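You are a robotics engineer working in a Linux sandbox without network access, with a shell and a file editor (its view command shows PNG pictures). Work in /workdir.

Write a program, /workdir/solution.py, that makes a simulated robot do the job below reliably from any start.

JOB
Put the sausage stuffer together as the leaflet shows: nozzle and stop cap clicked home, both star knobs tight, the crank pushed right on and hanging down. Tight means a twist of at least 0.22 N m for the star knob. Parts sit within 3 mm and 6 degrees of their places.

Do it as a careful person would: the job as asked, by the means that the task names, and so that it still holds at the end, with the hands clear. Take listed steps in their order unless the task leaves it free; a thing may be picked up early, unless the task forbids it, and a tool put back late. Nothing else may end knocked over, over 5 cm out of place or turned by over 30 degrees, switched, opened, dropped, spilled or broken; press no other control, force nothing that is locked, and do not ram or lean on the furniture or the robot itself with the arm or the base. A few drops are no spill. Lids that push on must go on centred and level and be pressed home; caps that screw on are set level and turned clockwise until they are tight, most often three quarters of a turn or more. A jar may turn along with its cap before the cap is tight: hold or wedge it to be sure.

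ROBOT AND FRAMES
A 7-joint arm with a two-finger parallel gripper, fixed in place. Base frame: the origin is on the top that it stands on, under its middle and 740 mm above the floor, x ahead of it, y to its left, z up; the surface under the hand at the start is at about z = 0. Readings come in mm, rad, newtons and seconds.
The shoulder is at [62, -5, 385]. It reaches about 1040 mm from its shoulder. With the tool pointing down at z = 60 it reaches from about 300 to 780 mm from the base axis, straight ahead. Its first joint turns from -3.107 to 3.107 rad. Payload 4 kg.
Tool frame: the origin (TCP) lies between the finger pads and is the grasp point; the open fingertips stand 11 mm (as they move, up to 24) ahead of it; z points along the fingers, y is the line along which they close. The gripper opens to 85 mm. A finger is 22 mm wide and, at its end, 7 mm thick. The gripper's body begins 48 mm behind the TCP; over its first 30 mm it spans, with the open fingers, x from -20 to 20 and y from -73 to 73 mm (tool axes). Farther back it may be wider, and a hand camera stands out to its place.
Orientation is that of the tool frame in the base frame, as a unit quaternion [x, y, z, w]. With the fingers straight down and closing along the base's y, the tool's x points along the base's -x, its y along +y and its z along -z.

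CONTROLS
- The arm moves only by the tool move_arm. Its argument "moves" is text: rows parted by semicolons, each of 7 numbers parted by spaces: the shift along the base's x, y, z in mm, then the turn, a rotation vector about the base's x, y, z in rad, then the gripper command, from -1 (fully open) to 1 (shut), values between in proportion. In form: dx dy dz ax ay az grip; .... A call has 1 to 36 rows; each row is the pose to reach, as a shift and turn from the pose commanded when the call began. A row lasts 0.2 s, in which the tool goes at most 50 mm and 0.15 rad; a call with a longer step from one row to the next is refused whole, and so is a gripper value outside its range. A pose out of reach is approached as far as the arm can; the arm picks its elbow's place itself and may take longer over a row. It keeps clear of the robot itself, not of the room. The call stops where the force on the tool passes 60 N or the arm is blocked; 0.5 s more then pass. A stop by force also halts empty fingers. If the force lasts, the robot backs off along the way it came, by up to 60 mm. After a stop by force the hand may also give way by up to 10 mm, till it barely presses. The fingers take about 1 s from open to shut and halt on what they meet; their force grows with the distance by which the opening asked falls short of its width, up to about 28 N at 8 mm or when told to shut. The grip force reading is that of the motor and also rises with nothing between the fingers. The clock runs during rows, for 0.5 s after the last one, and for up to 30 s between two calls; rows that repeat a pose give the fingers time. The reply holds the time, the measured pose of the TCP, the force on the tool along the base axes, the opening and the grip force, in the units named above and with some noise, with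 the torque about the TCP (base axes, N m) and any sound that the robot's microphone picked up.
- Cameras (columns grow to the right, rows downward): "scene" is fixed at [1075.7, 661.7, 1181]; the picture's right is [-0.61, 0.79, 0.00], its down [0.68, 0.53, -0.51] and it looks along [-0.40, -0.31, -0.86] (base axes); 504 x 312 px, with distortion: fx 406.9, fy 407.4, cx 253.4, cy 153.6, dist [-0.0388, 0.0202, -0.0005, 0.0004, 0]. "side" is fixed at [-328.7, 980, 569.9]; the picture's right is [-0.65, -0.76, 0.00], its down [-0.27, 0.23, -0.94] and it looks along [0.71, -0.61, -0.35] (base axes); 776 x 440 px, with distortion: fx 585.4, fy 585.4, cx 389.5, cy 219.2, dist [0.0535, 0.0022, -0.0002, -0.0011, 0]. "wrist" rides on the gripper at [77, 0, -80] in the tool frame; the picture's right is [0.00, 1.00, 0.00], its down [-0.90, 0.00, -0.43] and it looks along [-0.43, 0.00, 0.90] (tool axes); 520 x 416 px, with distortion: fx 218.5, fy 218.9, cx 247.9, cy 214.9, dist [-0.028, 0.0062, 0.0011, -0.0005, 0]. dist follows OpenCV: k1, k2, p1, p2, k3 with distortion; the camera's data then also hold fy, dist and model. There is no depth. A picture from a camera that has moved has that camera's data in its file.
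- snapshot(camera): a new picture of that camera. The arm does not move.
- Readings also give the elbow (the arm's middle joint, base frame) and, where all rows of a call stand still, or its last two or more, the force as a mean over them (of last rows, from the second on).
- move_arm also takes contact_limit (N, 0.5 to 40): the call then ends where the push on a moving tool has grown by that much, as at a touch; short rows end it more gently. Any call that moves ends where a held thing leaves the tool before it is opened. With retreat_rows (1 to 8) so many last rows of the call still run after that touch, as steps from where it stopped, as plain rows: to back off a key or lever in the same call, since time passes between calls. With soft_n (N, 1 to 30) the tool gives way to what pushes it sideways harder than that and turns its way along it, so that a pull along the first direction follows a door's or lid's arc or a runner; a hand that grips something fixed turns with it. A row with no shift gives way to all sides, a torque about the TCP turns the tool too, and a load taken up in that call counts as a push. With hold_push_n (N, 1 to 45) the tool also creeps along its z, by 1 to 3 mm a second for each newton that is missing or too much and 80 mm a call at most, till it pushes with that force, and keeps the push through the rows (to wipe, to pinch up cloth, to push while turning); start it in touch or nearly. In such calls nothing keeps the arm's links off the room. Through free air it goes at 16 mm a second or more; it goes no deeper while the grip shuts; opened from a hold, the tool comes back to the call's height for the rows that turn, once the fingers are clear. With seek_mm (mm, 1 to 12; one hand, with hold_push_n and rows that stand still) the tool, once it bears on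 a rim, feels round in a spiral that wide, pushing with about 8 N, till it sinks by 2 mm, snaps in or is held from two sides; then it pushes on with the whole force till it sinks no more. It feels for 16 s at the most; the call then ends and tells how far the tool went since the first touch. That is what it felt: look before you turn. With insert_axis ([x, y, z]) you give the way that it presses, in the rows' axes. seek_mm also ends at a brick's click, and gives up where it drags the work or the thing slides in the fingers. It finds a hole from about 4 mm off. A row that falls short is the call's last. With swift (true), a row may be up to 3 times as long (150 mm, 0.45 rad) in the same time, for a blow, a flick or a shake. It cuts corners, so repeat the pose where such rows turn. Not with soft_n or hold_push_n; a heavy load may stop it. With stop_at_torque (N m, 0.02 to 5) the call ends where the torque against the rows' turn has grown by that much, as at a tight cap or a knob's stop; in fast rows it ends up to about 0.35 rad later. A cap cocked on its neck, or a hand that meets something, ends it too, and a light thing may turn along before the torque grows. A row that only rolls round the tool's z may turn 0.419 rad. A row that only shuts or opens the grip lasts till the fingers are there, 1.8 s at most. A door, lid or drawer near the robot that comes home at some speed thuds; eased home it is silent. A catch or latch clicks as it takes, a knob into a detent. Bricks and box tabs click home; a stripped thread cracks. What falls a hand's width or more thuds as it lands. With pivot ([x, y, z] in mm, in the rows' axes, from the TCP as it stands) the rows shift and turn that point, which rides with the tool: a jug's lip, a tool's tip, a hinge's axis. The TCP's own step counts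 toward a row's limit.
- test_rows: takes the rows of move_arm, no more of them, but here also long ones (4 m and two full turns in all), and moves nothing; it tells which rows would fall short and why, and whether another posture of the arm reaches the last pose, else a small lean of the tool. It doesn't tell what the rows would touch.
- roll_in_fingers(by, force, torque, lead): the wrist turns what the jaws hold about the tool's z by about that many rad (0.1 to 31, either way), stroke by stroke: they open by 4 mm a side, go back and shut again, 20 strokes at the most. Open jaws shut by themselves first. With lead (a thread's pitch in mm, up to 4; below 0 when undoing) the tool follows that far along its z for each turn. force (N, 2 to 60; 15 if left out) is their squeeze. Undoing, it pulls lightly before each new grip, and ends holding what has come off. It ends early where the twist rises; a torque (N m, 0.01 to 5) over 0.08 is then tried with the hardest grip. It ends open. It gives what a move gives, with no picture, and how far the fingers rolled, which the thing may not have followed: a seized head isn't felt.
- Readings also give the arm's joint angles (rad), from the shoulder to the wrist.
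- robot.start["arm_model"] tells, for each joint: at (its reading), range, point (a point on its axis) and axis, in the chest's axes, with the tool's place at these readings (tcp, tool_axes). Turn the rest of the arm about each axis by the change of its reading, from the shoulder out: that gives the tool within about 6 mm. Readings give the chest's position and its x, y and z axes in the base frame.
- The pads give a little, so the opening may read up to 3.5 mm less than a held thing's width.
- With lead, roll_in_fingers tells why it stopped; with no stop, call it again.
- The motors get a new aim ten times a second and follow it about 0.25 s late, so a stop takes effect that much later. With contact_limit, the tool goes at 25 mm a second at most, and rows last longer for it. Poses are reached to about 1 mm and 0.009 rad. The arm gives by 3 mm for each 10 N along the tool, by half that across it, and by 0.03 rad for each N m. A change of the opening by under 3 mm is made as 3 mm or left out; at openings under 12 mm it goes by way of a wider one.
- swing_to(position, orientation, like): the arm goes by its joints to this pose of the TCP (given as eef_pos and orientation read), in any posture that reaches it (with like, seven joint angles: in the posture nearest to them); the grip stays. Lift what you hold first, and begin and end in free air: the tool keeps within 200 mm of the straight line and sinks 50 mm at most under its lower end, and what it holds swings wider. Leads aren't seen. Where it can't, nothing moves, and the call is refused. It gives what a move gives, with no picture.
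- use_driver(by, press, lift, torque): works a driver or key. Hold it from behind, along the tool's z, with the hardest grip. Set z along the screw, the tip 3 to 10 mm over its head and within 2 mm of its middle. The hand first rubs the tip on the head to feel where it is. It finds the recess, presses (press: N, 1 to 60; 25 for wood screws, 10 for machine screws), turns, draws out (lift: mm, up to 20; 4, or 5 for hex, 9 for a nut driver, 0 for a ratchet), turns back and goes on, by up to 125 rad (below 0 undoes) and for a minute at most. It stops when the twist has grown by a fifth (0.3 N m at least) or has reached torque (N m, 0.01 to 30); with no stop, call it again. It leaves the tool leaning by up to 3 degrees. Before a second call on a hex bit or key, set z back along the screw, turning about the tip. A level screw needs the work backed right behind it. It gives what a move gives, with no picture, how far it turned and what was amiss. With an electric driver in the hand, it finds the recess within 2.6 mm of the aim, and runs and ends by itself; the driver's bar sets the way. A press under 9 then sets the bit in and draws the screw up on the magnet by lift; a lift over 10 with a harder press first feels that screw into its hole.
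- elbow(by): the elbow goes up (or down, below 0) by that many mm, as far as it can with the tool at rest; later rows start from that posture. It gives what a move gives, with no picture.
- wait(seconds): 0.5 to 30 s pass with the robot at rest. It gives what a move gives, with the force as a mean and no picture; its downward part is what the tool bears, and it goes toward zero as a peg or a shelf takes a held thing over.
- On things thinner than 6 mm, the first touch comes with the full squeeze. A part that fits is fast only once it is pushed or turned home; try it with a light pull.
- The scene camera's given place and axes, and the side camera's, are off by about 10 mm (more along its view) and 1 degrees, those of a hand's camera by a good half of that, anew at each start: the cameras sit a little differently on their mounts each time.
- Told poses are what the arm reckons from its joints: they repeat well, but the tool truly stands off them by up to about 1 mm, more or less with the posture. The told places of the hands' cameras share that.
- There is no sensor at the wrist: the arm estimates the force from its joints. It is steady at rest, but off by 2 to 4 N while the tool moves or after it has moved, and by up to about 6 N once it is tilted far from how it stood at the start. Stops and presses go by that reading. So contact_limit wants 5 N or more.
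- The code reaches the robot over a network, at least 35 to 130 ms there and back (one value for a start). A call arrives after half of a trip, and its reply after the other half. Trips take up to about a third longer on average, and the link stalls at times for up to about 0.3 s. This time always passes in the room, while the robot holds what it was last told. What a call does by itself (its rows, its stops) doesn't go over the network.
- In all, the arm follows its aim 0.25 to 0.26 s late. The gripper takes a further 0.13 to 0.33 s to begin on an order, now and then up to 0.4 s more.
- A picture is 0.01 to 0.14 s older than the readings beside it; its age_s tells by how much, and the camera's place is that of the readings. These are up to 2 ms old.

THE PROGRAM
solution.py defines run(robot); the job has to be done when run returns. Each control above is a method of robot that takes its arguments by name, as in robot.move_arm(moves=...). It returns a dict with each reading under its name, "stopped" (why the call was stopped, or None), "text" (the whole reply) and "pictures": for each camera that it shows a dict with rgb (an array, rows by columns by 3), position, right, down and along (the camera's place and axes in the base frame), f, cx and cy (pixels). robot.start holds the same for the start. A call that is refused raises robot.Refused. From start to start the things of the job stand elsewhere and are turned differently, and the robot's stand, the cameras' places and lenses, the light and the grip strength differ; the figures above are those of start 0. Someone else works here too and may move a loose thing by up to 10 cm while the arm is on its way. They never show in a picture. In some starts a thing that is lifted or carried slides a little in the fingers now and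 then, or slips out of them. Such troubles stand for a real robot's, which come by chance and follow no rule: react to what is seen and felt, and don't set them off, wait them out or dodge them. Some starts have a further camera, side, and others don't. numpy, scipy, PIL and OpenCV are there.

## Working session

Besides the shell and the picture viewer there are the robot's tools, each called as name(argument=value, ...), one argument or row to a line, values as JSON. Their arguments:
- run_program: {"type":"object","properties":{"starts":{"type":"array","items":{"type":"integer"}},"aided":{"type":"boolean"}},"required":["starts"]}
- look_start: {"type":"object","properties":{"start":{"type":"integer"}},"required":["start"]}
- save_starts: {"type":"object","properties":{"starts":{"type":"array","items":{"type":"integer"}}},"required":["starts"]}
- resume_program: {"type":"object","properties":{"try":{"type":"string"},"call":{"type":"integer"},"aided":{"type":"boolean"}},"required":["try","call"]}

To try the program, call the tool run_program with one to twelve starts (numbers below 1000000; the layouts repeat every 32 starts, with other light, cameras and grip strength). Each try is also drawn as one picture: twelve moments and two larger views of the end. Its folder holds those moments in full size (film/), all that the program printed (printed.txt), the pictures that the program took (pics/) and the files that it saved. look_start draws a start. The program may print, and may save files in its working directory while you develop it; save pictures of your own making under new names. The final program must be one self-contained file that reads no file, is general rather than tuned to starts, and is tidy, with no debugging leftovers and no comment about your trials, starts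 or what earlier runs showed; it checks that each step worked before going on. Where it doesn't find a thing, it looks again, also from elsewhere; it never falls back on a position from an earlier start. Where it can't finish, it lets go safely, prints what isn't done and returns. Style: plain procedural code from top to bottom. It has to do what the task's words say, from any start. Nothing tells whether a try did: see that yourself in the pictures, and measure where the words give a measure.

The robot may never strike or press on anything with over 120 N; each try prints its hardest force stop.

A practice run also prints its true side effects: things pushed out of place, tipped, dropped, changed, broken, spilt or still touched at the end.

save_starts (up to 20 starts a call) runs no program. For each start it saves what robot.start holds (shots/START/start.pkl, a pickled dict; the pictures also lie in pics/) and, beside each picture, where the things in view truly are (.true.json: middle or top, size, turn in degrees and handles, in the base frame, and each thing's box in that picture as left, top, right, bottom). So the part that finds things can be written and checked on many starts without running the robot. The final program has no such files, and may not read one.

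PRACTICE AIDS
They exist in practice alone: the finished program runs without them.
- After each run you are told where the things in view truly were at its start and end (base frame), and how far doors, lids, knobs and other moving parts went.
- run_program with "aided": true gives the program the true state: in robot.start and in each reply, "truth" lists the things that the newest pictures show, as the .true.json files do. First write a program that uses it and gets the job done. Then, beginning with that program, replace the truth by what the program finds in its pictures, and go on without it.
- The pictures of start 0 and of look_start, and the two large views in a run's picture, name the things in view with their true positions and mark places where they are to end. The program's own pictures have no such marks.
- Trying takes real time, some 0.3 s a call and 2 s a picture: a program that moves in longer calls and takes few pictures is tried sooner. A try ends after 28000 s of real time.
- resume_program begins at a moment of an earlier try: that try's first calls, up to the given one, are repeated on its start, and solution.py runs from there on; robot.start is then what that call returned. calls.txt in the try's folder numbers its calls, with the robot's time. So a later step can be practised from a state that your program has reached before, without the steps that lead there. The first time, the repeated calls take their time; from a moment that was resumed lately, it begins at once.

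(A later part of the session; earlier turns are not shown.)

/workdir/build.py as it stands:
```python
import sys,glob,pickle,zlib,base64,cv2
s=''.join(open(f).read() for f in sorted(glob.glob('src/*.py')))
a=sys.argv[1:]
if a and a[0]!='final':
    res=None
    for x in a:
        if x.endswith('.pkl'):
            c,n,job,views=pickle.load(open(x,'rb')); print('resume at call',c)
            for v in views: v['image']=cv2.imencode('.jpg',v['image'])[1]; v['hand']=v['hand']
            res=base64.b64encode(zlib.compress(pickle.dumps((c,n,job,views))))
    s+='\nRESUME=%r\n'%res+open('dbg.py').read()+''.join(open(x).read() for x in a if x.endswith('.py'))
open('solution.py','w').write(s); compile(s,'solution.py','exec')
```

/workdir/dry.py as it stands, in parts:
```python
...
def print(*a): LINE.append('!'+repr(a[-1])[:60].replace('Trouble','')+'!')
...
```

run_program(
  starts=[28,29,30,31,212,301,417,523,634,745,856,967],
  aided=false,
)

```text
start 28: the program ran to its end; ended at 1456 s after 666 calls; force stops 0; side effects: none; picture: runs/026_start28/film.png
truly, at the start (base frame, mm): locking pin middle [572.0, -365.0, 8.0], turned 16.0 degrees; stuffer barrel middle [375.0, -90.0, 50.0], turned 56.0 degrees; stuffer piston middle [456.0, -342.0, 89.0], turned -100.0 degrees; gearbox bridge middle [660.0, -60.0, 22.0], turned -15.0 degrees; stuffer crank middle [852.0, -228.0, 29.0], turned 119.0 degrees; stuffer nozzle middle [734.0, -327.0, 26.0], turned 107.0 degrees; star knob middle [655.0, -243.0, 15.0], turned 6.0 degrees; star knob middle [743.0, -176.0, 15.0], turned -118.0 degrees; round stop cap middle [100.0, -327.0, 14.0], turned 85.0 degrees; pin block middle [350.0, -320.0, 20.0], turned 0.0 degrees
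truly, at the end (base frame, mm): locking pin middle [532.0, -239.0, 41.0], turned 138.0 degrees; stuffer barrel middle [520.0, -170.0, 102.0], turned -48.0 degrees; stuffer piston middle [519.0, -171.0, 141.0], turned -56.0 degrees; gearbox bridge middle [519.0, -198.0, 174.0], turned 0.0 degrees; stuffer crank middle [532.0, -249.0, 147.0], turned 0.0 degrees; stuffer nozzle middle [520.0, -287.0, 27.0], turned 1.0 degrees; star knob middle [586.0, -170.0, 175.0], turned 89.0 degrees; star knob middle [454.0, -170.0, 175.0], turned 162.0 degrees; round stop cap middle [519.0, -171.0, 234.0], turned 174.0 degrees; pin block middle [350.0, -320.0, 20.0], turned 0.0 degrees; nozzle rest middle [730.0, -328.0, 13.0], turned 17.0 degrees
Trouble: the fingers did not close on the pin

start 29: the program ran to its end; ended at 2910 s after 1514 calls; force stops 0; side effects: none; picture: runs/026_start29/film.png
truly, at the start (base frame, mm): locking pin middle [620.0, 190.0, 8.0], turned 157.0 degrees; stuffer barrel middle [714.0, 164.0, 50.0], turned -15.0 degrees; stuffer piston middle [857.0, 139.0, 89.0], turned -15.0 degrees; gearbox bridge middle [273.0, 97.0, 22.0], turned -114.0 degrees; stuffer crank middle [58.0, 310.0, 29.0], turned 86.0 degrees; stuffer nozzle middle [192.0, 322.0, 26.0], turned -126.0 degrees; star knob middle [354.0, 277.0, 15.0], turned -89.0 degrees; star knob middle [230.0, 229.0, 15.0], turned 3.0 degrees; round stop cap middle [776.0, 320.0, 14.0], turned 84.0 degrees; leaflet middle [386.0, -132.0, 133.0], turned 176.0 degrees
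truly, at the end (base frame, mm): locking pin middle [468.0, 240.0, 41.0], turned 11.0 degrees; stuffer barrel middle [481.0, 171.0, 102.0], turned -29.0 degrees; stuffer piston middle [481.0, 171.0, 141.0], turned -75.0 degrees; gearbox bridge middle [481.0, 197.0, 174.0], turned 180.0 degrees; stuffer crank middle [469.0, 248.0, 147.0], turned 180.0 degrees; stuffer nozzle middle [480.0, 287.0, 27.0], turned -5.0 degrees; star knob middle [546.0, 170.0, 175.0], turned 43.0 degrees; star knob middle [414.0, 170.0, 175.0], turned 91.0 degrees; round stop cap middle [481.0, 171.0, 234.0], turned -93.0 degrees; pin block middle [650.0, 320.0, 20.0], turned 180.0 degrees
Trouble: the pin slipped
Trouble: the barrel slipped
Trouble: the knob 1 slipped
Trouble: the knob 1 slipped
Trouble: the knob 2 slipped
Trouble: the cap slipped

start 30: the program ran to its end; ended at 1425 s after 664 calls; force stops 0; side effects: none; picture: runs/026_start30/film.png
truly, at the start (base frame, mm): locking pin middle [377.0, -276.0, 8.0], turned -179.0 degrees; stuffer barrel middle [221.0, -56.0, 50.0], turned -59.0 degrees; stuffer piston middle [149.0, -234.0, 89.0], turned -169.0 degrees; gearbox bridge middle [746.0, -6.0, 22.0], turned 29.0 degrees; stuffer crank middle [982.0, -158.0, 29.0], turned -72.0 degrees; stuffer nozzle middle [636.0, -287.0, 26.0], turned 71.0 degrees; star knob middle [494.0, -268.0, 15.0], turned -108.0 degrees; star knob middle [672.0, -162.0, 15.0], turned 46.0 degrees; round stop cap middle [240.0, -267.0, 14.0], turned -83.0 degrees; pin block middle [300.0, -270.0, 20.0], turned 0.0 degrees
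truly, at the end (base frame, mm): locking pin middle [481.0, -189.0, 41.0], turned 166.0 degrees; stuffer barrel middle [470.0, -119.0, 102.0], turned -107.0 degrees; stuffer piston middle [470.0, -120.0, 141.0], turned -155.0 degrees; gearbox bridge middle [469.0, -147.0, 174.0], turned 0.0 degrees; stuffer crank middle [482.0, -198.0, 147.0], turned 0.0 degrees; stuffer nozzle middle [470.0, -237.0, 26.0], turned 169.0 degrees; star knob middle [404.0, -120.0, 175.0], turned -165.0 degrees; star knob middle [536.0, -120.0, 175.0], turned 61.0 degrees; round stop cap middle [470.0, -120.0, 234.0], turned -98.0 degrees; nozzle rest middle [632.0, -287.0, 13.0], turned -20.0 degrees; pin block middle [300.0, -270.0, 20.0], turned 0.0 degrees

start 31: the program ran to its end; ended at 1723 s after 847 calls; force stops 0; side effects: none; picture: runs/026_start31/film.png
truly, at the start (base frame, mm): locking pin middle [480.0, 432.0, 8.0], turned 41.0 degrees; stuffer barrel middle [681.0, 265.0, 50.0], turned 8.0 degrees; stuffer piston middle [851.0, 204.0, 89.0], turned -6.0 degrees; gearbox bridge middle [235.0, 143.0, 22.0], turned 39.0 degrees; stuffer crank middle [74.0, 331.0, 29.0], turned 116.0 degrees; stuffer nozzle middle [353.0, 372.0, 26.0], turned -89.0 degrees; star knob middle [409.0, 222.0, 15.0], turned -105.0 degrees; star knob middle [391.0, 298.0, 15.0], turned -91.0 degrees; round stop cap middle [885.0, 406.0, 14.0], turned 71.0 degrees; nozzle rest middle [357.0, 372.0, 13.0], turned -179.0 degrees
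truly, at the end (base frame, mm): locking pin middle [518.0, 289.0, 41.0], turned 79.0 degrees; stuffer barrel middle [530.0, 220.0, 102.0], turned 7.0 degrees; stuffer piston middle [530.0, 220.0, 141.0], turned -47.0 degrees; gearbox bridge middle [531.0, 247.0, 174.0], turned -180.0 degrees; stuffer crank middle [518.0, 298.0, 147.0], turned -180.0 degrees; stuffer nozzle middle [530.0, 337.0, 27.0], turned -5.0 degrees; star knob middle [464.0, 220.0, 175.0], turned -164.0 degrees; star knob middle [596.0, 220.0, 175.0], turned 111.0 degrees; round stop cap middle [530.0, 220.0, 234.0], turned 153.0 degrees; pin block middle [700.0, 370.0, 20.0], turned 180.0 degrees
Trouble: the knob 1 slipped

start 212: the program ran to its end; ended at 1306 s after 571 calls; force stops 0; side effects: none; picture: runs/026_start212/film.png
truly, at the start (base frame, mm): locking pin middle [232.0, -289.0, 8.0], turned 18.0 degrees; stuffer barrel middle [290.0, -159.0, 50.0], turned 145.0 degrees; stuffer piston middle [86.0, -240.0, 89.0], turned -165.0 degrees; gearbox bridge middle [973.0, -328.0, 22.0], turned 70.0 degrees; stuffer crank middle [834.0, -206.0, 29.0], turned 120.0 degrees; stuffer nozzle middle [660.0, -350.0, 26.0], turned 124.0 degrees; star knob middle [496.0, -147.0, 15.0], turned -177.0 degrees; star knob middle [633.0, -174.0, 15.0], turned 135.0 degrees; round stop cap middle [168.0, -332.0, 14.0], turned -5.0 degrees; pin block middle [300.0, -370.0, 20.0], turned 0.0 degrees
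truly, at the end (base frame, mm): locking pin middle [482.0, -290.0, 41.0], turned 151.0 degrees; stuffer barrel middle [470.0, -221.0, 102.0], turned 71.0 degrees; stuffer piston middle [470.0, -220.0, 141.0], turned -46.0 degrees; gearbox bridge middle [469.0, -247.0, 174.0], turned 0.0 degrees; stuffer crank middle [482.0, -298.0, 147.0], turned 0.0 degrees; stuffer nozzle middle [470.0, -337.0, 26.0], turned 3.0 degrees; star knob middle [404.0, -220.0, 175.0], turned 88.0 degrees; star knob middle [536.0, -220.0, 175.0], turned 153.0 degrees; round stop cap middle [470.0, -220.0, 234.0], turned 56.0 degrees; nozzle rest middle [657.0, -352.0, 13.0], turned 34.0 degrees; pin block middle [300.0, -370.0, 20.0], turned 0.0 degrees

start 301: the program ran to its end; ended at 1447 s after 642 calls; force stops 0; side effects: none; picture: runs/026_start301/film.png
truly, at the start (base frame, mm): locking pin middle [197.0, -248.0, 8.0], turned -114.0 degrees; stuffer barrel middle [225.0, -351.0, 50.0], turned -62.0 degrees; stuffer piston middle [426.0, -110.0, 89.0], turned 5.0 degrees; gearbox bridge middle [694.0, -132.0, 22.0], turned 59.0 degrees; stuffer crank middle [915.0, -90.0, 29.0], turned -96.0 degrees; stuffer nozzle middle [796.0, -389.0, 26.0], turned 75.0 degrees; star knob middle [638.0, -336.0, 15.0], turned 74.0 degrees; star knob middle [855.0, -240.0, 15.0], turned 77.0 degrees; round stop cap middle [489.0, -378.0, 14.0], turned 156.0 degrees; pin block middle [350.0, -370.0, 20.0], turned 0.0 degrees
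truly, at the end (base frame, mm): locking pin middle [532.0, -290.0, 41.0], turned 138.0 degrees; stuffer barrel middle [520.0, -220.0, 102.0], turned -93.0 degrees; stuffer piston middle [520.0, -220.0, 141.0], turned -10.0 degrees; gearbox bridge middle [519.0, -248.0, 174.0], turned 0.0 degrees; stuffer crank middle [531.0, -299.0, 147.0], turned 0.0 degrees; stuffer nozzle middle [520.0, -337.0, 27.0], turned -1.0 degrees; star knob middle [586.0, -220.0, 175.0], turned 106.0 degrees; star knob middle [454.0, -220.0, 175.0], turned -78.0 degrees; round stop cap middle [520.0, -220.0, 234.0], turned -158.0 degrees; pin block middle [350.0, -370.0, 20.0], turned 0.0 degrees

start 417: the program ran to its end; ended at 1433 s after 623 calls; force stops 0; side effects: none; picture: runs/026_start417/film.png
truly, at the start (base frame, mm): locking pin middle [435.0, -334.0, 8.0], turned -93.0 degrees; stuffer barrel middle [307.0, -145.0, 50.0], turned 120.0 degrees; stuffer piston middle [146.0, -368.0, 89.0], turned 35.0 degrees; gearbox bridge middle [651.0, -134.0, 22.0], turned -102.0 degrees; stuffer crank middle [783.0, -166.0, 29.0], turned -166.0 degrees; stuffer nozzle middle [797.0, -306.0, 26.0], turned 70.0 degrees; star knob middle [550.0, -397.0, 15.0], turned 126.0 degrees; star knob middle [643.0, -367.0, 15.0], turned -87.0 degrees; round stop cap middle [388.0, -403.0, 14.0], turned 169.0 degrees; leaflet middle [379.0, 81.0, 133.0], turned 0.0 degrees
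truly, at the end (base frame, mm): locking pin middle [482.0, -289.0, 41.0], turned 108.0 degrees; stuffer barrel middle [470.0, -221.0, 102.0], turned -165.0 degrees; stuffer piston middle [470.0, -220.0, 141.0], turned 94.0 degrees; gearbox bridge middle [469.0, -247.0, 174.0], turned 0.0 degrees; stuffer crank middle [482.0, -298.0, 147.0], turned 0.0 degrees; stuffer nozzle middle [470.0, -337.0, 27.0], turned -1.0 degrees; star knob middle [536.0, -220.0, 175.0], turned -119.0 degrees; star knob middle [404.0, -220.0, 175.0], turned -52.0 degrees; round stop cap middle [470.0, -220.0, 234.0], turned -176.0 degrees; pin block middle [300.0, -370.0, 20.0], turned 0.0 degrees

start 523: the program ran to its end; ended at 1621 s after 752 calls; force stops 0; side effects: none; picture: runs/026_start523/film.png
truly, at the start (base frame, mm): locking pin middle [788.0, -307.0, 8.0], turned -37.0 degrees; stuffer barrel middle [545.0, -374.0, 50.0], turned -117.0 degrees; stuffer piston middle [687.0, -305.0, 89.0], turned 131.0 degrees; gearbox bridge middle [207.0, -73.0, 22.0], turned 140.0 degrees; stuffer crank middle [317.0, 186.0, 29.0], turned 129.0 degrees; stuffer nozzle middle [458.0, 27.0, 26.0], turned -169.0 degrees; star knob middle [369.0, -103.0, 15.0], turned 104.0 degrees; star knob middle [313.0, -50.0, 15.0], turned 32.0 degrees; round stop cap middle [583.0, -95.0, 14.0], turned -36.0 degrees; nozzle rest middle [459.0, 24.0, 13.0], turned 101.0 degrees; pin block middle [757.0, -233.0, 20.0], turned 135.0 degrees; leaflet middle [404.0, -485.0, 133.0], turned 135.0 degrees
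truly, at the end (base frame, mm): locking pin middle [571.0, -162.0, 41.0], turned -22.0 degrees; stuffer barrel middle [530.0, -219.0, 102.0], turned -117.0 degrees; stuffer piston middle [530.0, -219.0, 141.0], turned 8.0 degrees; gearbox bridge middle [550.0, -200.0, 174.0], turned 135.0 degrees; stuffer crank middle [577.0, -156.0, 147.0], turned 135.0 degrees; stuffer nozzle middle [613.0, -137.0, 27.0], turned -45.0 degrees; star knob middle [484.0, -173.0, 175.0], turned 49.0 degrees; star knob middle [577.0, -266.0, 175.0], turned -49.0 degrees; round stop cap middle [530.0, -219.0, 234.0], turned -55.0 degrees; pin block middle [757.0, -233.0, 20.0], turned 135.0 degrees

start 634: the program ran to its end; ended at 1588 s after 760 calls; force stops 0; side effects: none; picture: runs/026_start634/film.png
truly, at the start (base frame, mm): locking pin middle [563.0, 122.0, 8.0], turned 71.0 degrees; stuffer barrel middle [699.0, 232.0, 50.0], turned 93.0 degrees; stuffer piston middle [884.0, 213.0, 89.0], turned -27.0 degrees; gearbox bridge middle [217.0, 119.0, 22.0], turned 10.0 degrees; stuffer crank middle [122.0, 322.0, 29.0], turned -93.0 degrees; stuffer nozzle middle [372.0, 336.0, 26.0], turned -96.0 degrees; star knob middle [445.0, 126.0, 15.0], turned 49.0 degrees; star knob middle [261.0, 240.0, 15.0], turned 11.0 degrees; round stop cap middle [624.0, 368.0, 14.0], turned -38.0 degrees; nozzle rest middle [376.0, 336.0, 13.0], turned 173.0 degrees; leaflet middle [645.0, -74.0, 133.0], turned 173.0 degrees
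truly, at the end (base frame, mm): locking pin middle [518.0, 290.0, 41.0], turned -13.0 degrees; stuffer barrel middle [530.0, 221.0, 102.0], turned 107.0 degrees; stuffer piston middle [531.0, 221.0, 141.0], turned -87.0 degrees; gearbox bridge middle [531.0, 248.0, 174.0], turned -180.0 degrees; stuffer crank middle [518.0, 298.0, 147.0], turned -180.0 degrees; stuffer nozzle middle [530.0, 337.0, 27.0], turned -2.0 degrees; star knob middle [464.0, 220.0, 175.0], turned 61.0 degrees; star knob middle [596.0, 220.0, 175.0], turned -112.0 degrees; round stop cap middle [531.0, 221.0, 234.0], turned -38.0 degrees; pin block middle [700.0, 370.0, 20.0], turned 180.0 degrees; nozzle rest middle [376.0, 336.0, 13.0], turned 173.0 degrees
Trouble: the pin slipped
Trouble: the fingers did not close on the knob 1

start 745: the program ran to its end; ended at 1491 s after 715 calls; force stops 0; side effects: none; picture: runs/026_start745/film.png
truly, at the start (base frame, mm): locking pin middle [513.0, -343.0, 8.0], turned 115.0 degrees; stuffer barrel middle [310.0, -182.0, 50.0], turned -27.0 degrees; stuffer piston middle [87.0, -240.0, 89.0], turned 0.0 degrees; gearbox bridge middle [549.0, -72.0, 22.0], turned 6.0 degrees; stuffer crank middle [896.0, -254.0, 29.0], turned 84.0 degrees; stuffer nozzle middle [672.0, -350.0, 26.0], turned 102.0 degrees; star knob middle [753.0, -60.0, 15.0], turned 180.0 degrees; star knob middle [873.0, -192.0, 15.0], turned 168.0 degrees; round stop cap middle [210.0, -258.0, 14.0], turned -106.0 degrees; pin block middle [350.0, -320.0, 20.0], turned 0.0 degrees; nozzle rest middle [669.0, -350.0, 13.0], turned 11.0 degrees
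truly, at the end (base frame, mm): locking pin middle [531.0, -240.0, 41.0], turned 115.0 degrees; stuffer barrel middle [520.0, -170.0, 102.0], turned 78.0 degrees; stuffer piston middle [520.0, -170.0, 141.0], turned 135.0 degrees; gearbox bridge middle [519.0, -198.0, 174.0], turned 0.0 degrees; stuffer crank middle [531.0, -249.0, 147.0], turned 0.0 degrees; stuffer nozzle middle [520.0, -287.0, 27.0], turned 0.0 degrees; star knob middle [586.0, -170.0, 175.0], turned -177.0 degrees; star knob middle [454.0, -170.0, 175.0], turned 53.0 degrees; round stop cap middle [520.0, -170.0, 234.0], turned -60.0 degrees; nozzle rest middle [669.0, -350.0, 13.0], turned 11.0 degrees; pin block middle [350.0, -320.0, 20.0], turned 0.0 degrees
Trouble: the crank slipped

start 856: the program ran to its end; ended at 1646 s after 811 calls; force stops 0; side effects: none; picture: runs/026_start856/film.png
truly, at the start (base frame, mm): locking pin middle [270.0, -235.0, 8.0], turned 71.0 degrees; stuffer barrel middle [412.0, -382.0, 50.0], turned -128.0 degrees; stuffer piston middle [94.0, -229.0, 89.0], turned -3.0 degrees; gearbox bridge middle [735.0, -92.0, 22.0], turned 47.0 degrees; stuffer crank middle [888.0, -331.0, 29.0], turned -7.0 degrees; stuffer nozzle middle [711.0, -347.0, 26.0], turned 71.0 degrees; star knob middle [522.0, -320.0, 15.0], turned 161.0 degrees; star knob middle [589.0, -152.0, 15.0], turned 83.0 degrees; round stop cap middle [146.0, -339.0, 14.0], turned 114.0 degrees; leaflet middle [390.0, 56.0, 133.0], turned 9.0 degrees
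truly, at the end (base frame, mm): locking pin middle [431.0, -290.0, 41.0], turned -167.0 degrees; stuffer barrel middle [420.0, -220.0, 102.0], turned -99.0 degrees; stuffer piston middle [420.0, -221.0, 141.0], turned 8.0 degrees; gearbox bridge middle [419.0, -248.0, 174.0], turned 0.0 degrees; stuffer crank middle [431.0, -298.0, 147.0], turned 0.0 degrees; stuffer nozzle middle [420.0, -337.0, 27.0], turned 173.0 degrees; star knob middle [354.0, -220.0, 175.0], turned 81.0 degrees; star knob middle [486.0, -220.0, 175.0], turned 116.0 degrees; round stop cap middle [420.0, -221.0, 234.0], turned 131.0 degrees; pin block middle [250.0, -370.0, 20.0], turned 0.0 degrees
Trouble: the arm did not get through
Trouble: the fingers did not close on the bridge

start 967: the program ran to its end; ended at 1434 s after 641 calls; force stops 0; side effects: none; picture: runs/026_start967/film.png
truly, at the start (base frame, mm): locking pin middle [36.0, -322.0, 8.0], turned -173.0 degrees; stuffer barrel middle [342.0, -116.0, 50.0], turned -171.0 degrees; stuffer piston middle [213.0, -235.0, 89.0], turned -90.0 degrees; gearbox bridge middle [536.0, -103.0, 22.0], turned 66.0 degrees; stuffer crank middle [790.0, -123.0, 29.0], turned -47.0 degrees; stuffer nozzle middle [541.0, -415.0, 26.0], turned 77.0 degrees; star knob middle [526.0, -308.0, 15.0], turned -116.0 degrees; star knob middle [722.0, -293.0, 15.0], turned -150.0 degrees; round stop cap middle [315.0, -456.0, 14.0], turned -161.0 degrees
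truly, at the end (base frame, mm): locking pin middle [382.0, -290.0, 41.0], turned -134.0 degrees; stuffer barrel middle [369.0, -221.0, 102.0], turned 114.0 degrees; stuffer piston middle [369.0, -220.0, 141.0], turned -74.0 degrees; gearbox bridge middle [369.0, -247.0, 174.0], turned 0.0 degrees; stuffer crank middle [381.0, -298.0, 147.0], turned 0.0 degrees; stuffer nozzle middle [370.0, -337.0, 27.0], turned 175.0 degrees; star knob middle [436.0, -220.0, 175.0], turned -114.0 degrees; star knob middle [304.0, -220.0, 175.0], turned -129.0 degrees; round stop cap middle [369.0, -220.0, 234.0], turned -131.0 degrees; pin block middle [200.0, -370.0, 20.0], turned 0.0 degrees; nozzle rest middle [537.0, -415.0, 13.0], turned -13.0 degrees
```

```bash
cd /workdir; ls runs/026_start28; head -5 runs/026_start28/calls.txt; for s in 28 29 30 31 212 301 417 523 634 745 856 967; do d=runs/026_start$s; echo "== $s snaps $(grep -ci snap $d/calls.txt) crack $(grep -ci crack $d/calls.txt) thud $(grep -ci thud $d/calls.txt) torque $(grep -ci torque $d/calls.txt)"; cat $d/printed.txt | head -12; done; grep -n "def tighten" -A45 solution.py; grep -n "snapped" solution.py
```

```text
calls.txt
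film
film.png
pics
printed.txt
solution.py
1 6.7 s move_arm
2 8.9 s move_arm
3 10.0 s swing_to
4 12.2 s move_arm
5 13.7 s swing_to
== 28 snaps 80 crack 0 thud 0 torque 0
Trouble: the fingers did not close on the pin
== 29 snaps 188 crack 0 thud 0 torque 0
Trouble: the pin slipped
Trouble: the barrel slipped
Trouble: the knob 1 slipped
Trouble: the knob 1 slipped
Trouble: the knob 2 slipped
Trouble: the cap slipped
== 30 snaps 79 crack 0 thud 0 torque 0
== 31 snaps 96 crack 0 thud 0 torque 0
Trouble: the knob 1 slipped
== 212 snaps 66 crack 0 thud 0 torque 0
== 301 snaps 75 crack 0 thud 0 torque 0
== 417 snaps 71 crack 0 thud 0 torque 0
== 523 snaps 87 crack 0 thud 0 torque 0
== 634 snaps 90 crack 0 thud 0 torque 0
Trouble: the pin slipped
Trouble: the fingers did not close on the knob 1
== 745 snaps 83 crack 0 thud 0 torque 0
Trouble: the crank slipped
== 856 snaps 80 crack 0 thud 0 torque 0
Trouble: the arm did not get through
Trouble: the fingers did not close on the bridge
== 967 snaps 76 crack 0 thud 0 torque 0
1677:def tighten(job, name):
1678-    if not screw(job, regrasp(job, name), 36) or look_at_seat(job, name) > 3:
1679-        raise Trouble("the %s is not tight" % name)
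1680-
1681-
1682-def make_sure(job, name):
1683-    """Press a clicked part home once more if something fell that may have knocked it loose."""
1684-    if job["fell"]:
1685-        job["snapped"] = True
1686-        drive_home(job, name, regrasp(job, name))
1687-        if look_at_seat(job, name) > 3:
1688-            raise Trouble("the %s is not home" % name)
1689-
1690-
1691-# ---------------------------------------------------------------------------
1692-# The job
1693-# ---------------------------------------------------------------------------
1694-
1695-def lower(job):
1696-    """Let the held part down on the spot until it meets something, and release it."""
1697-    move(job, raised(job["aim"], job["bench"] - job["aim"][2, 3]), mm=10, contact_limit=6)
1698-    let_go(job, job["tool"] @ job["in hand"], 18)
1699-
1700-
1701-def recover(job):
1702-    """After trouble: end with an empty hand."""
1703-    settle(job, 2)
1704-    job["aim"], name = job["tool"], job["held"]
1705-    if name:
1706-        job["things"][name] = job["tool"] @ job["in hand"]
1707-        if job["opening"] < 3 or on_its_way_home(job, name):
1708-            let_go(job, job["things"][name])
1709-            if not on_its_way_home(job, name):
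1710-                look_for(job, name)
1711-        elif plan := plan_unloading(job):
1712-            set_down(job, plan["to"])
1713-        else:
1714-            lower(job)
1715-
1716-
1717-def keep_trying(job, step, *names):
1718-    for attempt in range(8):
1719-        try:
1720-            if attempt:
1721-                recover(job)
1722-            step(job, *names)
264:    job["snapped"] |= "snap" in reply.get("text", "")
407:           "snapped": False, "fell": False, "barred": []}
1632:        if norm((inv(Q) @ job["tool"] @ job["in hand"])[:2, 3]) > 4 and not job["snapped"]:
1635:        if job["snapped"] or name not in ("nozzle", "cap"):
1662:    job["snapped"] = False
1685:        job["snapped"] = True
```

View /workdir/runs/026_start29/film.png

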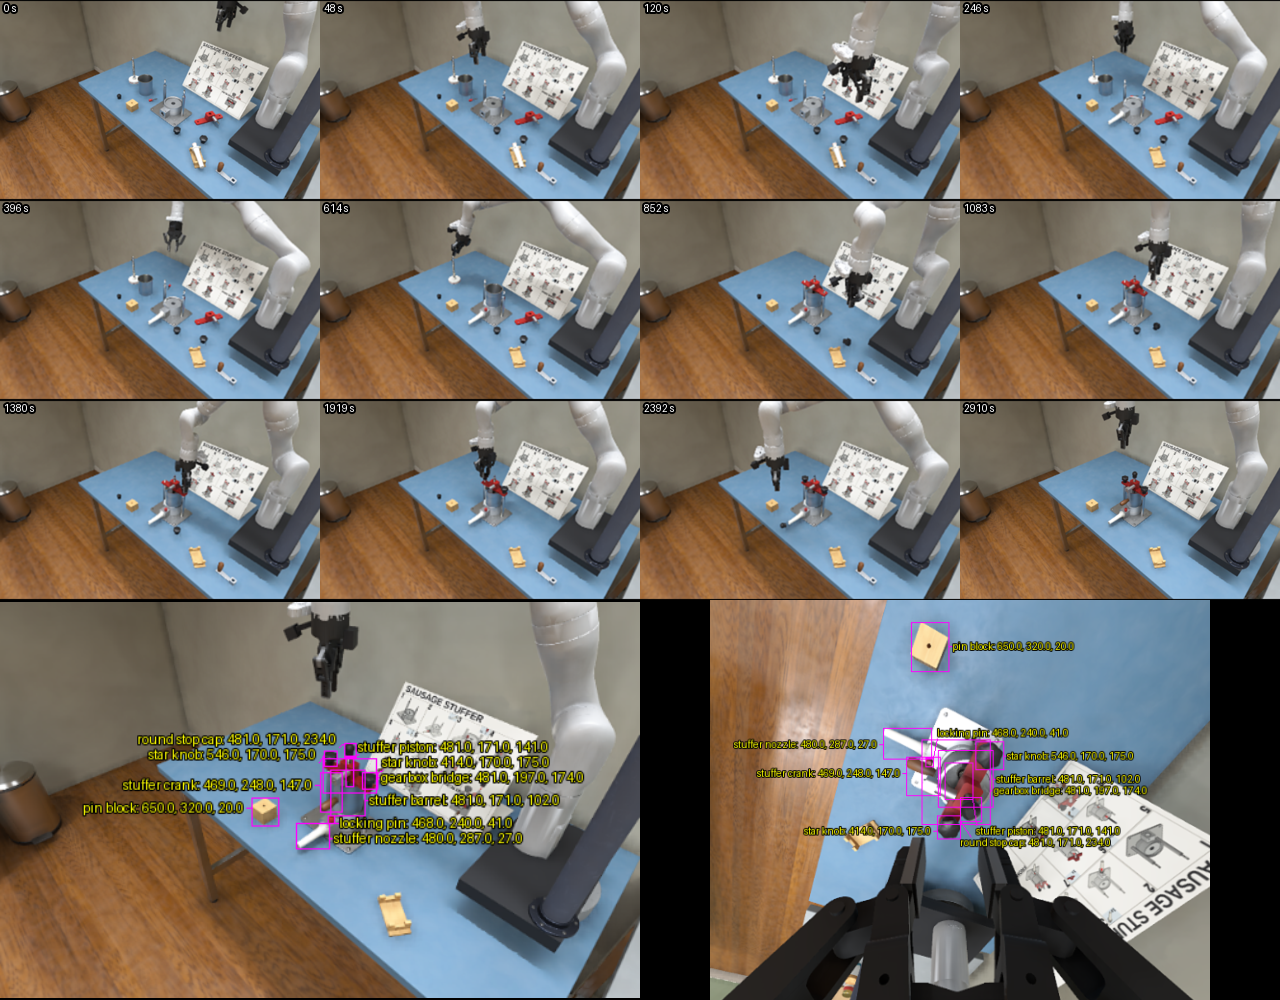

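View /workdir/runs/026_start856/film.png

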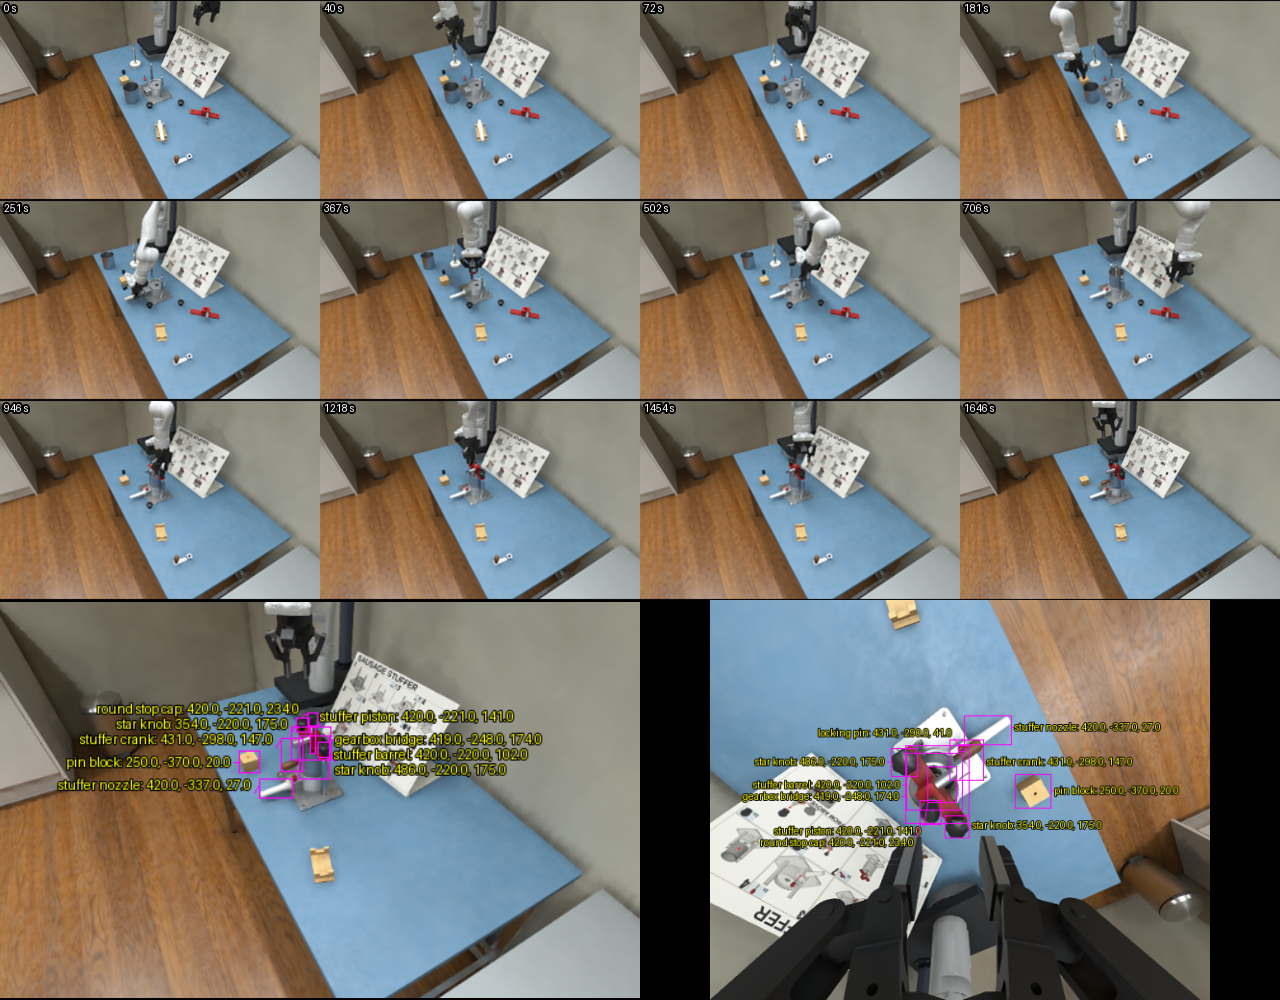

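```bash
cd /workdir; cmp solution.py runs/026_start28/solution.py && echo identical; sed -n 1555,1743p solution.py; grep -n "did not get through" -B8 solution.py
```

```text
identical
            shift_part(job, in_the_way(job, name, plan_fitting, *planners))
            moves = 0
    raise Trouble("the %s cannot be taken so that it fits" % name)


# ---------------------------------------------------------------------------
# Fitting parts
# ---------------------------------------------------------------------------

PITCH = 1.5         # mm, of the knobs' thread
TIGHT = 0.4         # N m


def gap_to(job, Q):
    """How far the held part is short of pose Q, along its way in."""
    return (inv(Q) @ job["tool"] @ job["in hand"])[2, 3]


def slide(job, Q, gap, limit=8):
    """Move the held part along its way in or out until it is so far short of pose Q, or meets something."""
    move(job, shift(*(gap - gap_to(job, Q)) * Q[:3, 2]) @ job["aim"], mm=2, contact_limit=limit)
    return gap_to(job, Q)


def press(job, Q, force, **options):
    read(job, job["robot"].move_arm(moves=rows_text(job, [job["aim"]] * 10), hold_push_n=force,
                                    insert_axis=(-Q[:3, 2]).tolist(), **options))
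    job["aim"] = job["tool"]
    check_hold(job)
    return gap_to(job, Q)


def insert(job, name, Q):
    """Slide the held part into its place as far as it goes without a push."""
    way, stiff = part_of(name)["way"], part_of(name)["stiff"]
    travel(job, holding_at(job, backed(Q, -way - 14)))
    for attempt in range(3):
        view = take_picture(job)
        look_in_hand(job, view)
        if name.split()[0] in ("knob", "cap") and abs((job["in hand"] @ inv(job["as taken"]))[0, 3]) > 2.5:
            raise Trouble("the %s has slid in the fingers" % name)
        seat = stuffer_offset(job, view, name) @ Q
        T = holding_at(job, backed(seat, -way - 5))
        move(job, T, mm=5, rad=0.03)
        arrive(job, T)
        gap, before = slide(job, seat, stiff), np.inf
        while stiff + 1.5 < gap < before - 1.5 and (attempt or gap < way - 3):
            before, gap = gap, press(job, seat, 10, **{"seek_mm": 3} if attempt else {})
            if stiff + 1.5 < gap < before - 1.5:
                gap = slide(job, seat, stiff)
        if gap <= stiff + 1.5:
            return
        slide(job, seat, way + 14, 25)
    raise Trouble("the %s does not go in" % name)


def screw(job, Q, by):
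    """Turn the held knob clockwise by so many rad and let go. True if it became tight on the way."""
    job["things"][job["held"]], job["held"] = Q, None
    place, tight = job["tool"][:2, 3], False
    for _ in range(6):
        if by < 0.5 or tight:
            break
        reply = read(job, job["robot"].roll_in_fingers(by=min(by, 12), force=20, torque=TIGHT, lead=PITCH))
        by, tight = by - reply["fingers rolled"], "rose to the torque" in reply["text"]
        job["aim"], job["grip"] = job["tool"], 1 - job["opening"] / 42.5
        move(job, pose([*place, job["tool"][2, 3]], (turn(heading(job["tool"]) * Z) @ DOWN)[:3, :3]))
    above = raised(job["aim"], 70)
    move(job, above, mm=15)
    move(job, above @ turn(0.5 * job["reply"]["joint angles"][6] * Z))
    return tight


def drive_home(job, name, Q):
    """Push or screw the held part the last of its way, and let go of it."""
    for more in (0, 9, 18):
        gap = press(job, Q, part_of(name)["push"] + more)
        if norm((inv(Q) @ job["tool"] @ job["in hand"])[:2, 3]) > 4 and not job["snapped"]:
            slide(job, Q, part_of(name)["way"] + 14, 25)
            raise Trouble("the %s has skidded off its place" % name)
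        if job["snapped"] or name not in ("nozzle", "cap"):
            break
    press(job, Q, 2)
    if "knob" in name:
        screw(job, Q, max(1, (gap - 0.7) / PITCH * 2 * np.pi))
    else:
        let_go(job, backed(Q, -max(gap, 0)))


def on_its_way_home(job, name):
    if name not in job["things"]:
        return False
    offset = inv(home_of(job, name)) @ job["things"][name]
    return norm(offset[:2, 3]) < 5 and offset[2, 2] > 0.98 and offset[2, 3] < part_of(name)["way"]


def regrasp(job, name):
    """Take hold again of a part that is on the stuffer, and return the pose at which it will be home."""
    plan = plan_pressing(job, name)
    if plan is None:
        raise Trouble("the %s cannot be got at on the stuffer" % name)
    hover(job, name, plan)
    grasp(job, name, plan)
    return backed(job["things"][name], (inv(home_of(job, name)) @ job["things"][name])[2, 3])


def fit(job, name):
    job["snapped"] = False
    if not on_its_way_home(job, name):
        Q = fetch(job, name)
        insert(job, name, Q)
        if name == "pin":
            let_go(job, backed(Q, -gap_to(job, Q) / 2))
        else:
            drive_home(job, name, Q)
    if look_at_seat(job, name) > 2:
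        drive_home(job, name, regrasp(job, name))
        if look_at_seat(job, name) > 3:
            raise Trouble("the %s is not home" % name)
    job["done"].append(name)


def tighten(job, name):
    if not screw(job, regrasp(job, name), 36) or look_at_seat(job, name) > 3:
        raise Trouble("the %s is not tight" % name)


def make_sure(job, name):
    """Press a clicked part home once more if something fell that may have knocked it loose."""
    if job["fell"]:
        job["snapped"] = True
        drive_home(job, name, regrasp(job, name))
        if look_at_seat(job, name) > 3:
            raise Trouble("the %s is not home" % name)


# ---------------------------------------------------------------------------
# The job
# ---------------------------------------------------------------------------

def lower(job):
    """Let the held part down on the spot until it meets something, and release it."""
    move(job, raised(job["aim"], job["bench"] - job["aim"][2, 3]), mm=10, contact_limit=6)
    let_go(job, job["tool"] @ job["in hand"], 18)


def recover(job):
    """After trouble: end with an empty hand."""
    settle(job, 2)
    job["aim"], name = job["tool"], job["held"]
    if name:
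        job["things"][name] = job["tool"] @ job["in hand"]
        if job["opening"] < 3 or on_its_way_home(job, name):
            let_go(job, job["things"][name])
            if not on_its_way_home(job, name):
                look_for(job, name)
        elif plan := plan_unloading(job):
            set_down(job, plan["to"])
        else:
            lower(job)


def keep_trying(job, step, *names):
    for attempt in range(8):
        try:
            if attempt:
                recover(job)
            step(job, *names)
            return True
        except Exception as trouble:
            print("Trouble:", trouble)
    return False


def stand_clear(job):
    recover(job)
    look_at(job, on_base(job, 0, -30, 120), 380)


def run(robot):
    job = start_job(robot)
    tasks = ([(survey,)] + [(fit, name) for name in STEPS[:-2]] + [(tighten, name) for name in ("knob 2", "knob 1") * 2]
             + [(fit, name) for name in STEPS[-2:]] + [(make_sure, "nozzle")])
    while tasks and keep_trying(job, *tasks[0]):
        del tasks[0]
    if "base" in job["things"] and not keep_trying(job, stand_clear) and job["held"]:
        lower(job)
    if tasks:
        print("Not done:", ", ".join(" ".join([step.__name__, *names]) for step, *names in dict.fromkeys(tasks)))
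1209-    up, across, down = route(job, T)
1210-    room, pace = obstacles(job, job["held"]), 22 if job["held"] else 40
1211-    for leg in (up, *[across[i:i + 4] for i in range(0, len(across), 4)], down):
1212-        way = [job["aim"], *leg]
1213-        if not np.allclose(way, way[0], atol=1e-4) and not move(job, *leg, mm=22 if leg is down else pace):
1214-            passed = np.argmin([distance(place, job["tool"], 200) for place in way])
1215-            move(job, *way[max(passed - 1, 0)::-1], mm=22)
1216-            job["barred"].append(T)
1217:            raise Trouble("the arm did not get through")
```

```bash
cd /workdir && awk '$2>600 && $2<860' runs/026_start856/calls.txt | awk '{printf "%s:%s:%s ", $1,$2,substr($4,1,4)}'; echo; ls runs/026_start856/pics | head -5; ls runs/026_start856/pics | wc -l; ls runs/026_start856/film
```

```text
375:602.9:move 376:605.1:move 377:607.4:move 378:608.8:swin 379:611.0:move 380:613.1:move 381:614.2:wait 382:614.3:snap 383:615.5:move 384:617.6:move 385:620.2:move 386:622.8:move 387:624.3:move 388:625.5:wait 389:627.1:move 390:628.2:wait 391:628.3:snap 392:630.5:move 393:632.0:move 394:633.4:move 395:634.8:move 396:635.9:wait 397:636.1:snap 398:639.6:move 399:641.0:move 400:642.4:move 401:644.0:swin 402:646.0:move 403:647.2:move 404:648.3:wait 405:649.4:wait 406:649.5:snap 407:653.1:move 408:654.5:move 409:655.8:wait 410:657.0:move 411:658.1:wait 412:658.2:snap 413:661.6:move 414:663.8:move 415:666.1:move 416:667.4:swin 417:669.6:move 418:670.9:move 419:672.0:wait 420:672.1:snap 421:673.6:move 422:679.1:move 423:684.5:move 424:687.1:move 425:689.7:move 426:691.1:move 427:692.2:wait 428:693.9:move 429:695.1:wait 430:695.2:snap 431:697.4:move 432:699.6:move 433:701.1:move 434:703.1:move 435:704.2:wait 436:704.4:snap 437:706.4:move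 438:707.8:move 439:709.2:move 440:711.7:move 441:713.3:move 442:714.4:wait 443:715.6:wait 444:715.7:snap 445:719.3:move 446:721.2:move 447:722.3:wait 448:724.1:move 449:725.2:wait 450:726.9:move 451:729.5:wait 452:731.4:move 453:732.8:move 454:734.2:move 455:735.6:move 456:736.7:wait 457:736.9:snap 458:738.6:move 459:740.0:move 460:741.3:swin 461:742.9:move 462:744.3:move 463:745.4:wait 464:745.5:snap 465:747.1:move 466:748.5:move 467:750.0:move 468:751.4:move 469:752.5:wait 470:752.6:snap 471:754.3:move 472:755.5:swin 473:756.9:move 474:758.4:move 475:759.5:swin 476:760.7:move 477:761.8:wait 478:762.0:snap 479:767.0:move 480:769.2:move 481:771.4:move 482:773.9:move 483:775.0:wait 484:775.1:snap 485:776.8:move 486:778.4:move 487:779.8:move 488:781.2:swin 489:782.6:move 490:783.8:wait 491:783.9:snap 492:785.7:move 493:787.1:move 494:788.5:move 495:789.8:move 496:790.9:wait 497:791.0:snap 498:794.8:move 499:796.2:move 500:797.6:move 501:799.3:move 502:800.1:move 503:801.2:wait 504:802.4:wait 505:802.5:snap 506:806.1:move 507:808.0:move 508:809.2:wait 509:810.4:move 510:811.5:wait 511:811.6:snap 512:815.8:move 513:818.0:move 514:820.2:move 515:821.6:swin 516:823.8:move 517:825.0:move 518:826.2:wait 519:826.3:snap 520:827.8:move 521:833.2:move 522:836.6:move 523:839.4:move 524:842.0:move 525:843.3:move 526:844.4:wait 527:846.0:move 528:847.1:wait 529:847.2:snap 530:849.1:move 531:850.5:move 532:851.9:move 533:853.3:move 534:854.6:swin 535:855.9:move 536:857.0:wait 537:857.1:snap 538:859.5:move 
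000_scene.json
000_scene.png
000_side.json
000_side.png
000_wrist.json
166
00_0s.png
01_40s.png
02_72s.png
03_181s.png
04_251s.png
05_367s.png
06_502s.png
07_706s.png
08_946s.png
09_1218s.png
10_1454s.png
11_1646s.png
```

```bash
cd /workdir && grep -n "def take_picture" -A14 solution.py; python3 - <<'E'
L=[l.split() for l in open('runs/026_start856/calls.txt')]
for i in range(1,len(L)):
    dt=float(L[i][1])-float(L[i-1][1])
    if L[i][3].startswith('wait') and dt>2.2: print([ (x[0],x[1],x[3]) for x in L[i-5:i+2]])
E
grep -h -i "snap" runs/025_start5[0-2]/log.txt | cut -c1-260 | head -8
```

```text
442:def take_picture(job):
443-    settle(job)
444-    picture = job["robot"].snapshot(camera="wrist")["pictures"]["wrist"]
445-    return place_camera(job, make_view(picture, job["tool"], job["opening"]))
446-
447-
448-def project(view, P):
449-    """Pixels of points given in the camera's frame."""
450-    fx, fy, cx, cy, k1, k2, p1, p2, k3 = view["lens"]
451-    depth = np.maximum(P[..., 2], 1)
452-    x, y = np.clip(P[..., 0] / depth, -2.5, 2.5), np.clip(P[..., 1] / depth, -2.5, 2.5)
453-    r2 = x * x + y * y
454-    k = 1 + r2 * (k1 + r2 * (k2 + r2 * k3))
455-    return np.stack([cx + fx * (x * k + 2 * p1 * x * y + p2 * (r2 + 2 * x * x)),
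456-                     cy + fy * (y * k + 2 * p2 * x * y + p1 * (r2 + 2 * y * y))], -1)
[('173', '341.6', 'swing_to'), ('174', '342.5', 'swing_to'), ('175', '343.4', 'swing_to'), ('176', '345.8', 'move_arm'), ('177', '347.5', 'move_arm'), ('178', '350.1', 'wait'), ('179', '360.5', 'move_arm')]
[('446', '721.2', 'move_arm'), ('447', '722.3', 'wait'), ('448', '724.1', 'move_arm'), ('449', '725.2', 'wait'), ('450', '726.9', 'move_arm'), ('451', '729.5', 'wait'), ('452', '731.4', 'move_arm')]
[('800', '1631.1', 'move_arm'), ('801', '1632.2', 'wait'), ('802', '1633.8', 'move_arm'), ('803', '1635.0', 'wait'), ('804', '1635.1', 'snapshot'), ('805', '1638.4', 'wait'), ('806', '1640.8', 'move_arm')]
   #196 move_arm {'hold_push_n': 26} t=357 F=[  3.9 -26.9  -6.6] M=[-0.22, -0.1, -0.07] w=20.4 heard: snap
  SEAT nozzle gap 1.0 snapped
   #654 move_arm {'hold_push_n': 16} t=1398 F=[-2.7  1.7 16.4] M=[0.13, 0.36, 0.0] w=26.8 heard: snap
  SEAT cap gap -0.9 snapped
  SEAT nozzle gap 0.2 snapped
   #126 move_arm {'hold_push_n': 26} t=227 F=[  3.7 -25.9  -5. ] M=[-0.73, 0.22, 0.26] w=20.4 heard: snap
  SEAT nozzle gap 0.6 snapped
   #1159 move_arm {'hold_push_n': 16} t=2275 F=[-5.4  3.7 14.7] M=[-0.16, -0.43, 0.16] w=26.4 heard: snap
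```

```bash
cd /workdir && cat > solution.py <<'E'
def run(robot):
    print(robot.start["stopped"])
    print(robot.start["text"])
E
```

```text
(no output)
```

resume_program(
  try="026_start856",
  call=176,
)

```text
start 856: the program ran to its end; ended at 346 s after 0 calls; force stops 0; side effects: stuffer pin is still touched; picture: runs/027_start856/film.png
truly, at the start (base frame, mm): locking pin middle [270.0, -235.0, 8.0], turned 71.0 degrees; stuffer barrel middle [412.0, -382.0, 50.0], turned -128.0 degrees; stuffer piston middle [94.0, -229.0, 89.0], turned -3.0 degrees; gearbox bridge middle [735.0, -92.0, 22.0], turned 47.0 degrees; stuffer crank middle [888.0, -331.0, 29.0], turned -7.0 degrees; stuffer nozzle middle [711.0, -347.0, 26.0], turned 71.0 degrees; star knob middle [522.0, -320.0, 15.0], turned 161.0 degrees; star knob middle [589.0, -152.0, 15.0], turned 83.0 degrees; round stop cap middle [146.0, -339.0, 14.0], turned 114.0 degrees; leaflet middle [390.0, 56.0, 133.0], turned 9.0 degrees
truly, at the end (base frame, mm): locking pin middle [494.0, -284.0, 177.0], turned -93.0 degrees; stuffer barrel middle [20.0, -402.0, 50.0], turned -128.0 degrees; stuffer piston middle [94.0, -229.0, 89.0], turned -3.0 degrees; gearbox bridge middle [735.0, -92.0, 22.0], turned 47.0 degrees; stuffer crank middle [888.0, -331.0, 29.0], turned -7.0 degrees; stuffer nozzle middle [420.0, -337.0, 27.0], turned 173.0 degrees; star knob middle [522.0, -320.0, 15.0], turned 161.0 degrees; star knob middle [589.0, -152.0, 15.0], turned 83.0 degrees; round stop cap middle [146.0, -339.0, 14.0], turned 114.0 degrees; pin block middle [250.0, -370.0, 20.0], turned 0.0 degrees; nozzle rest middle [708.0, -347.0, 13.0], turned -20.0 degrees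; leaflet middle [390.0, 56.0, 133.0], turned 9.0 degrees
None
time_s: 345.8
eef_pos: [475.5, -280.2, 193.1]
orientation: [0.966, 0.22, -0.078, 0.106]
wrist_force: [1.9, 0.1, 1.6]
wrist_torque: [-0.05, 0.11, 0.0]
gripper_width: 19.8
gripper_force: 35.1
joint angles: [-1.079, 1.445, -1.712, 1.627, -1.55, -1.922, 3.063]
elbow: [246.1, -373.0, 443.9]
out of reach, approached as far as the arm can: row 7 (row 7: joint 7 at its end (1 is at the shoulder); short by 10.0 mm and 0.105 rad)
joints allow a turn about the tool's z of: [6.109, 0.0]
chest position: [-0.0, -0.1, 384.9]
chest axes: [[1.0, 0.0, 0.0], [0.0, 1.0, 0.0], [0.0, 0.0, 1.0]]
```

```bash
cd /workdir && cp /tmp/solution_final_026.py solution.py && cmp solution.py runs/026_start856/solution.py && echo restored
```

```text
restored
```

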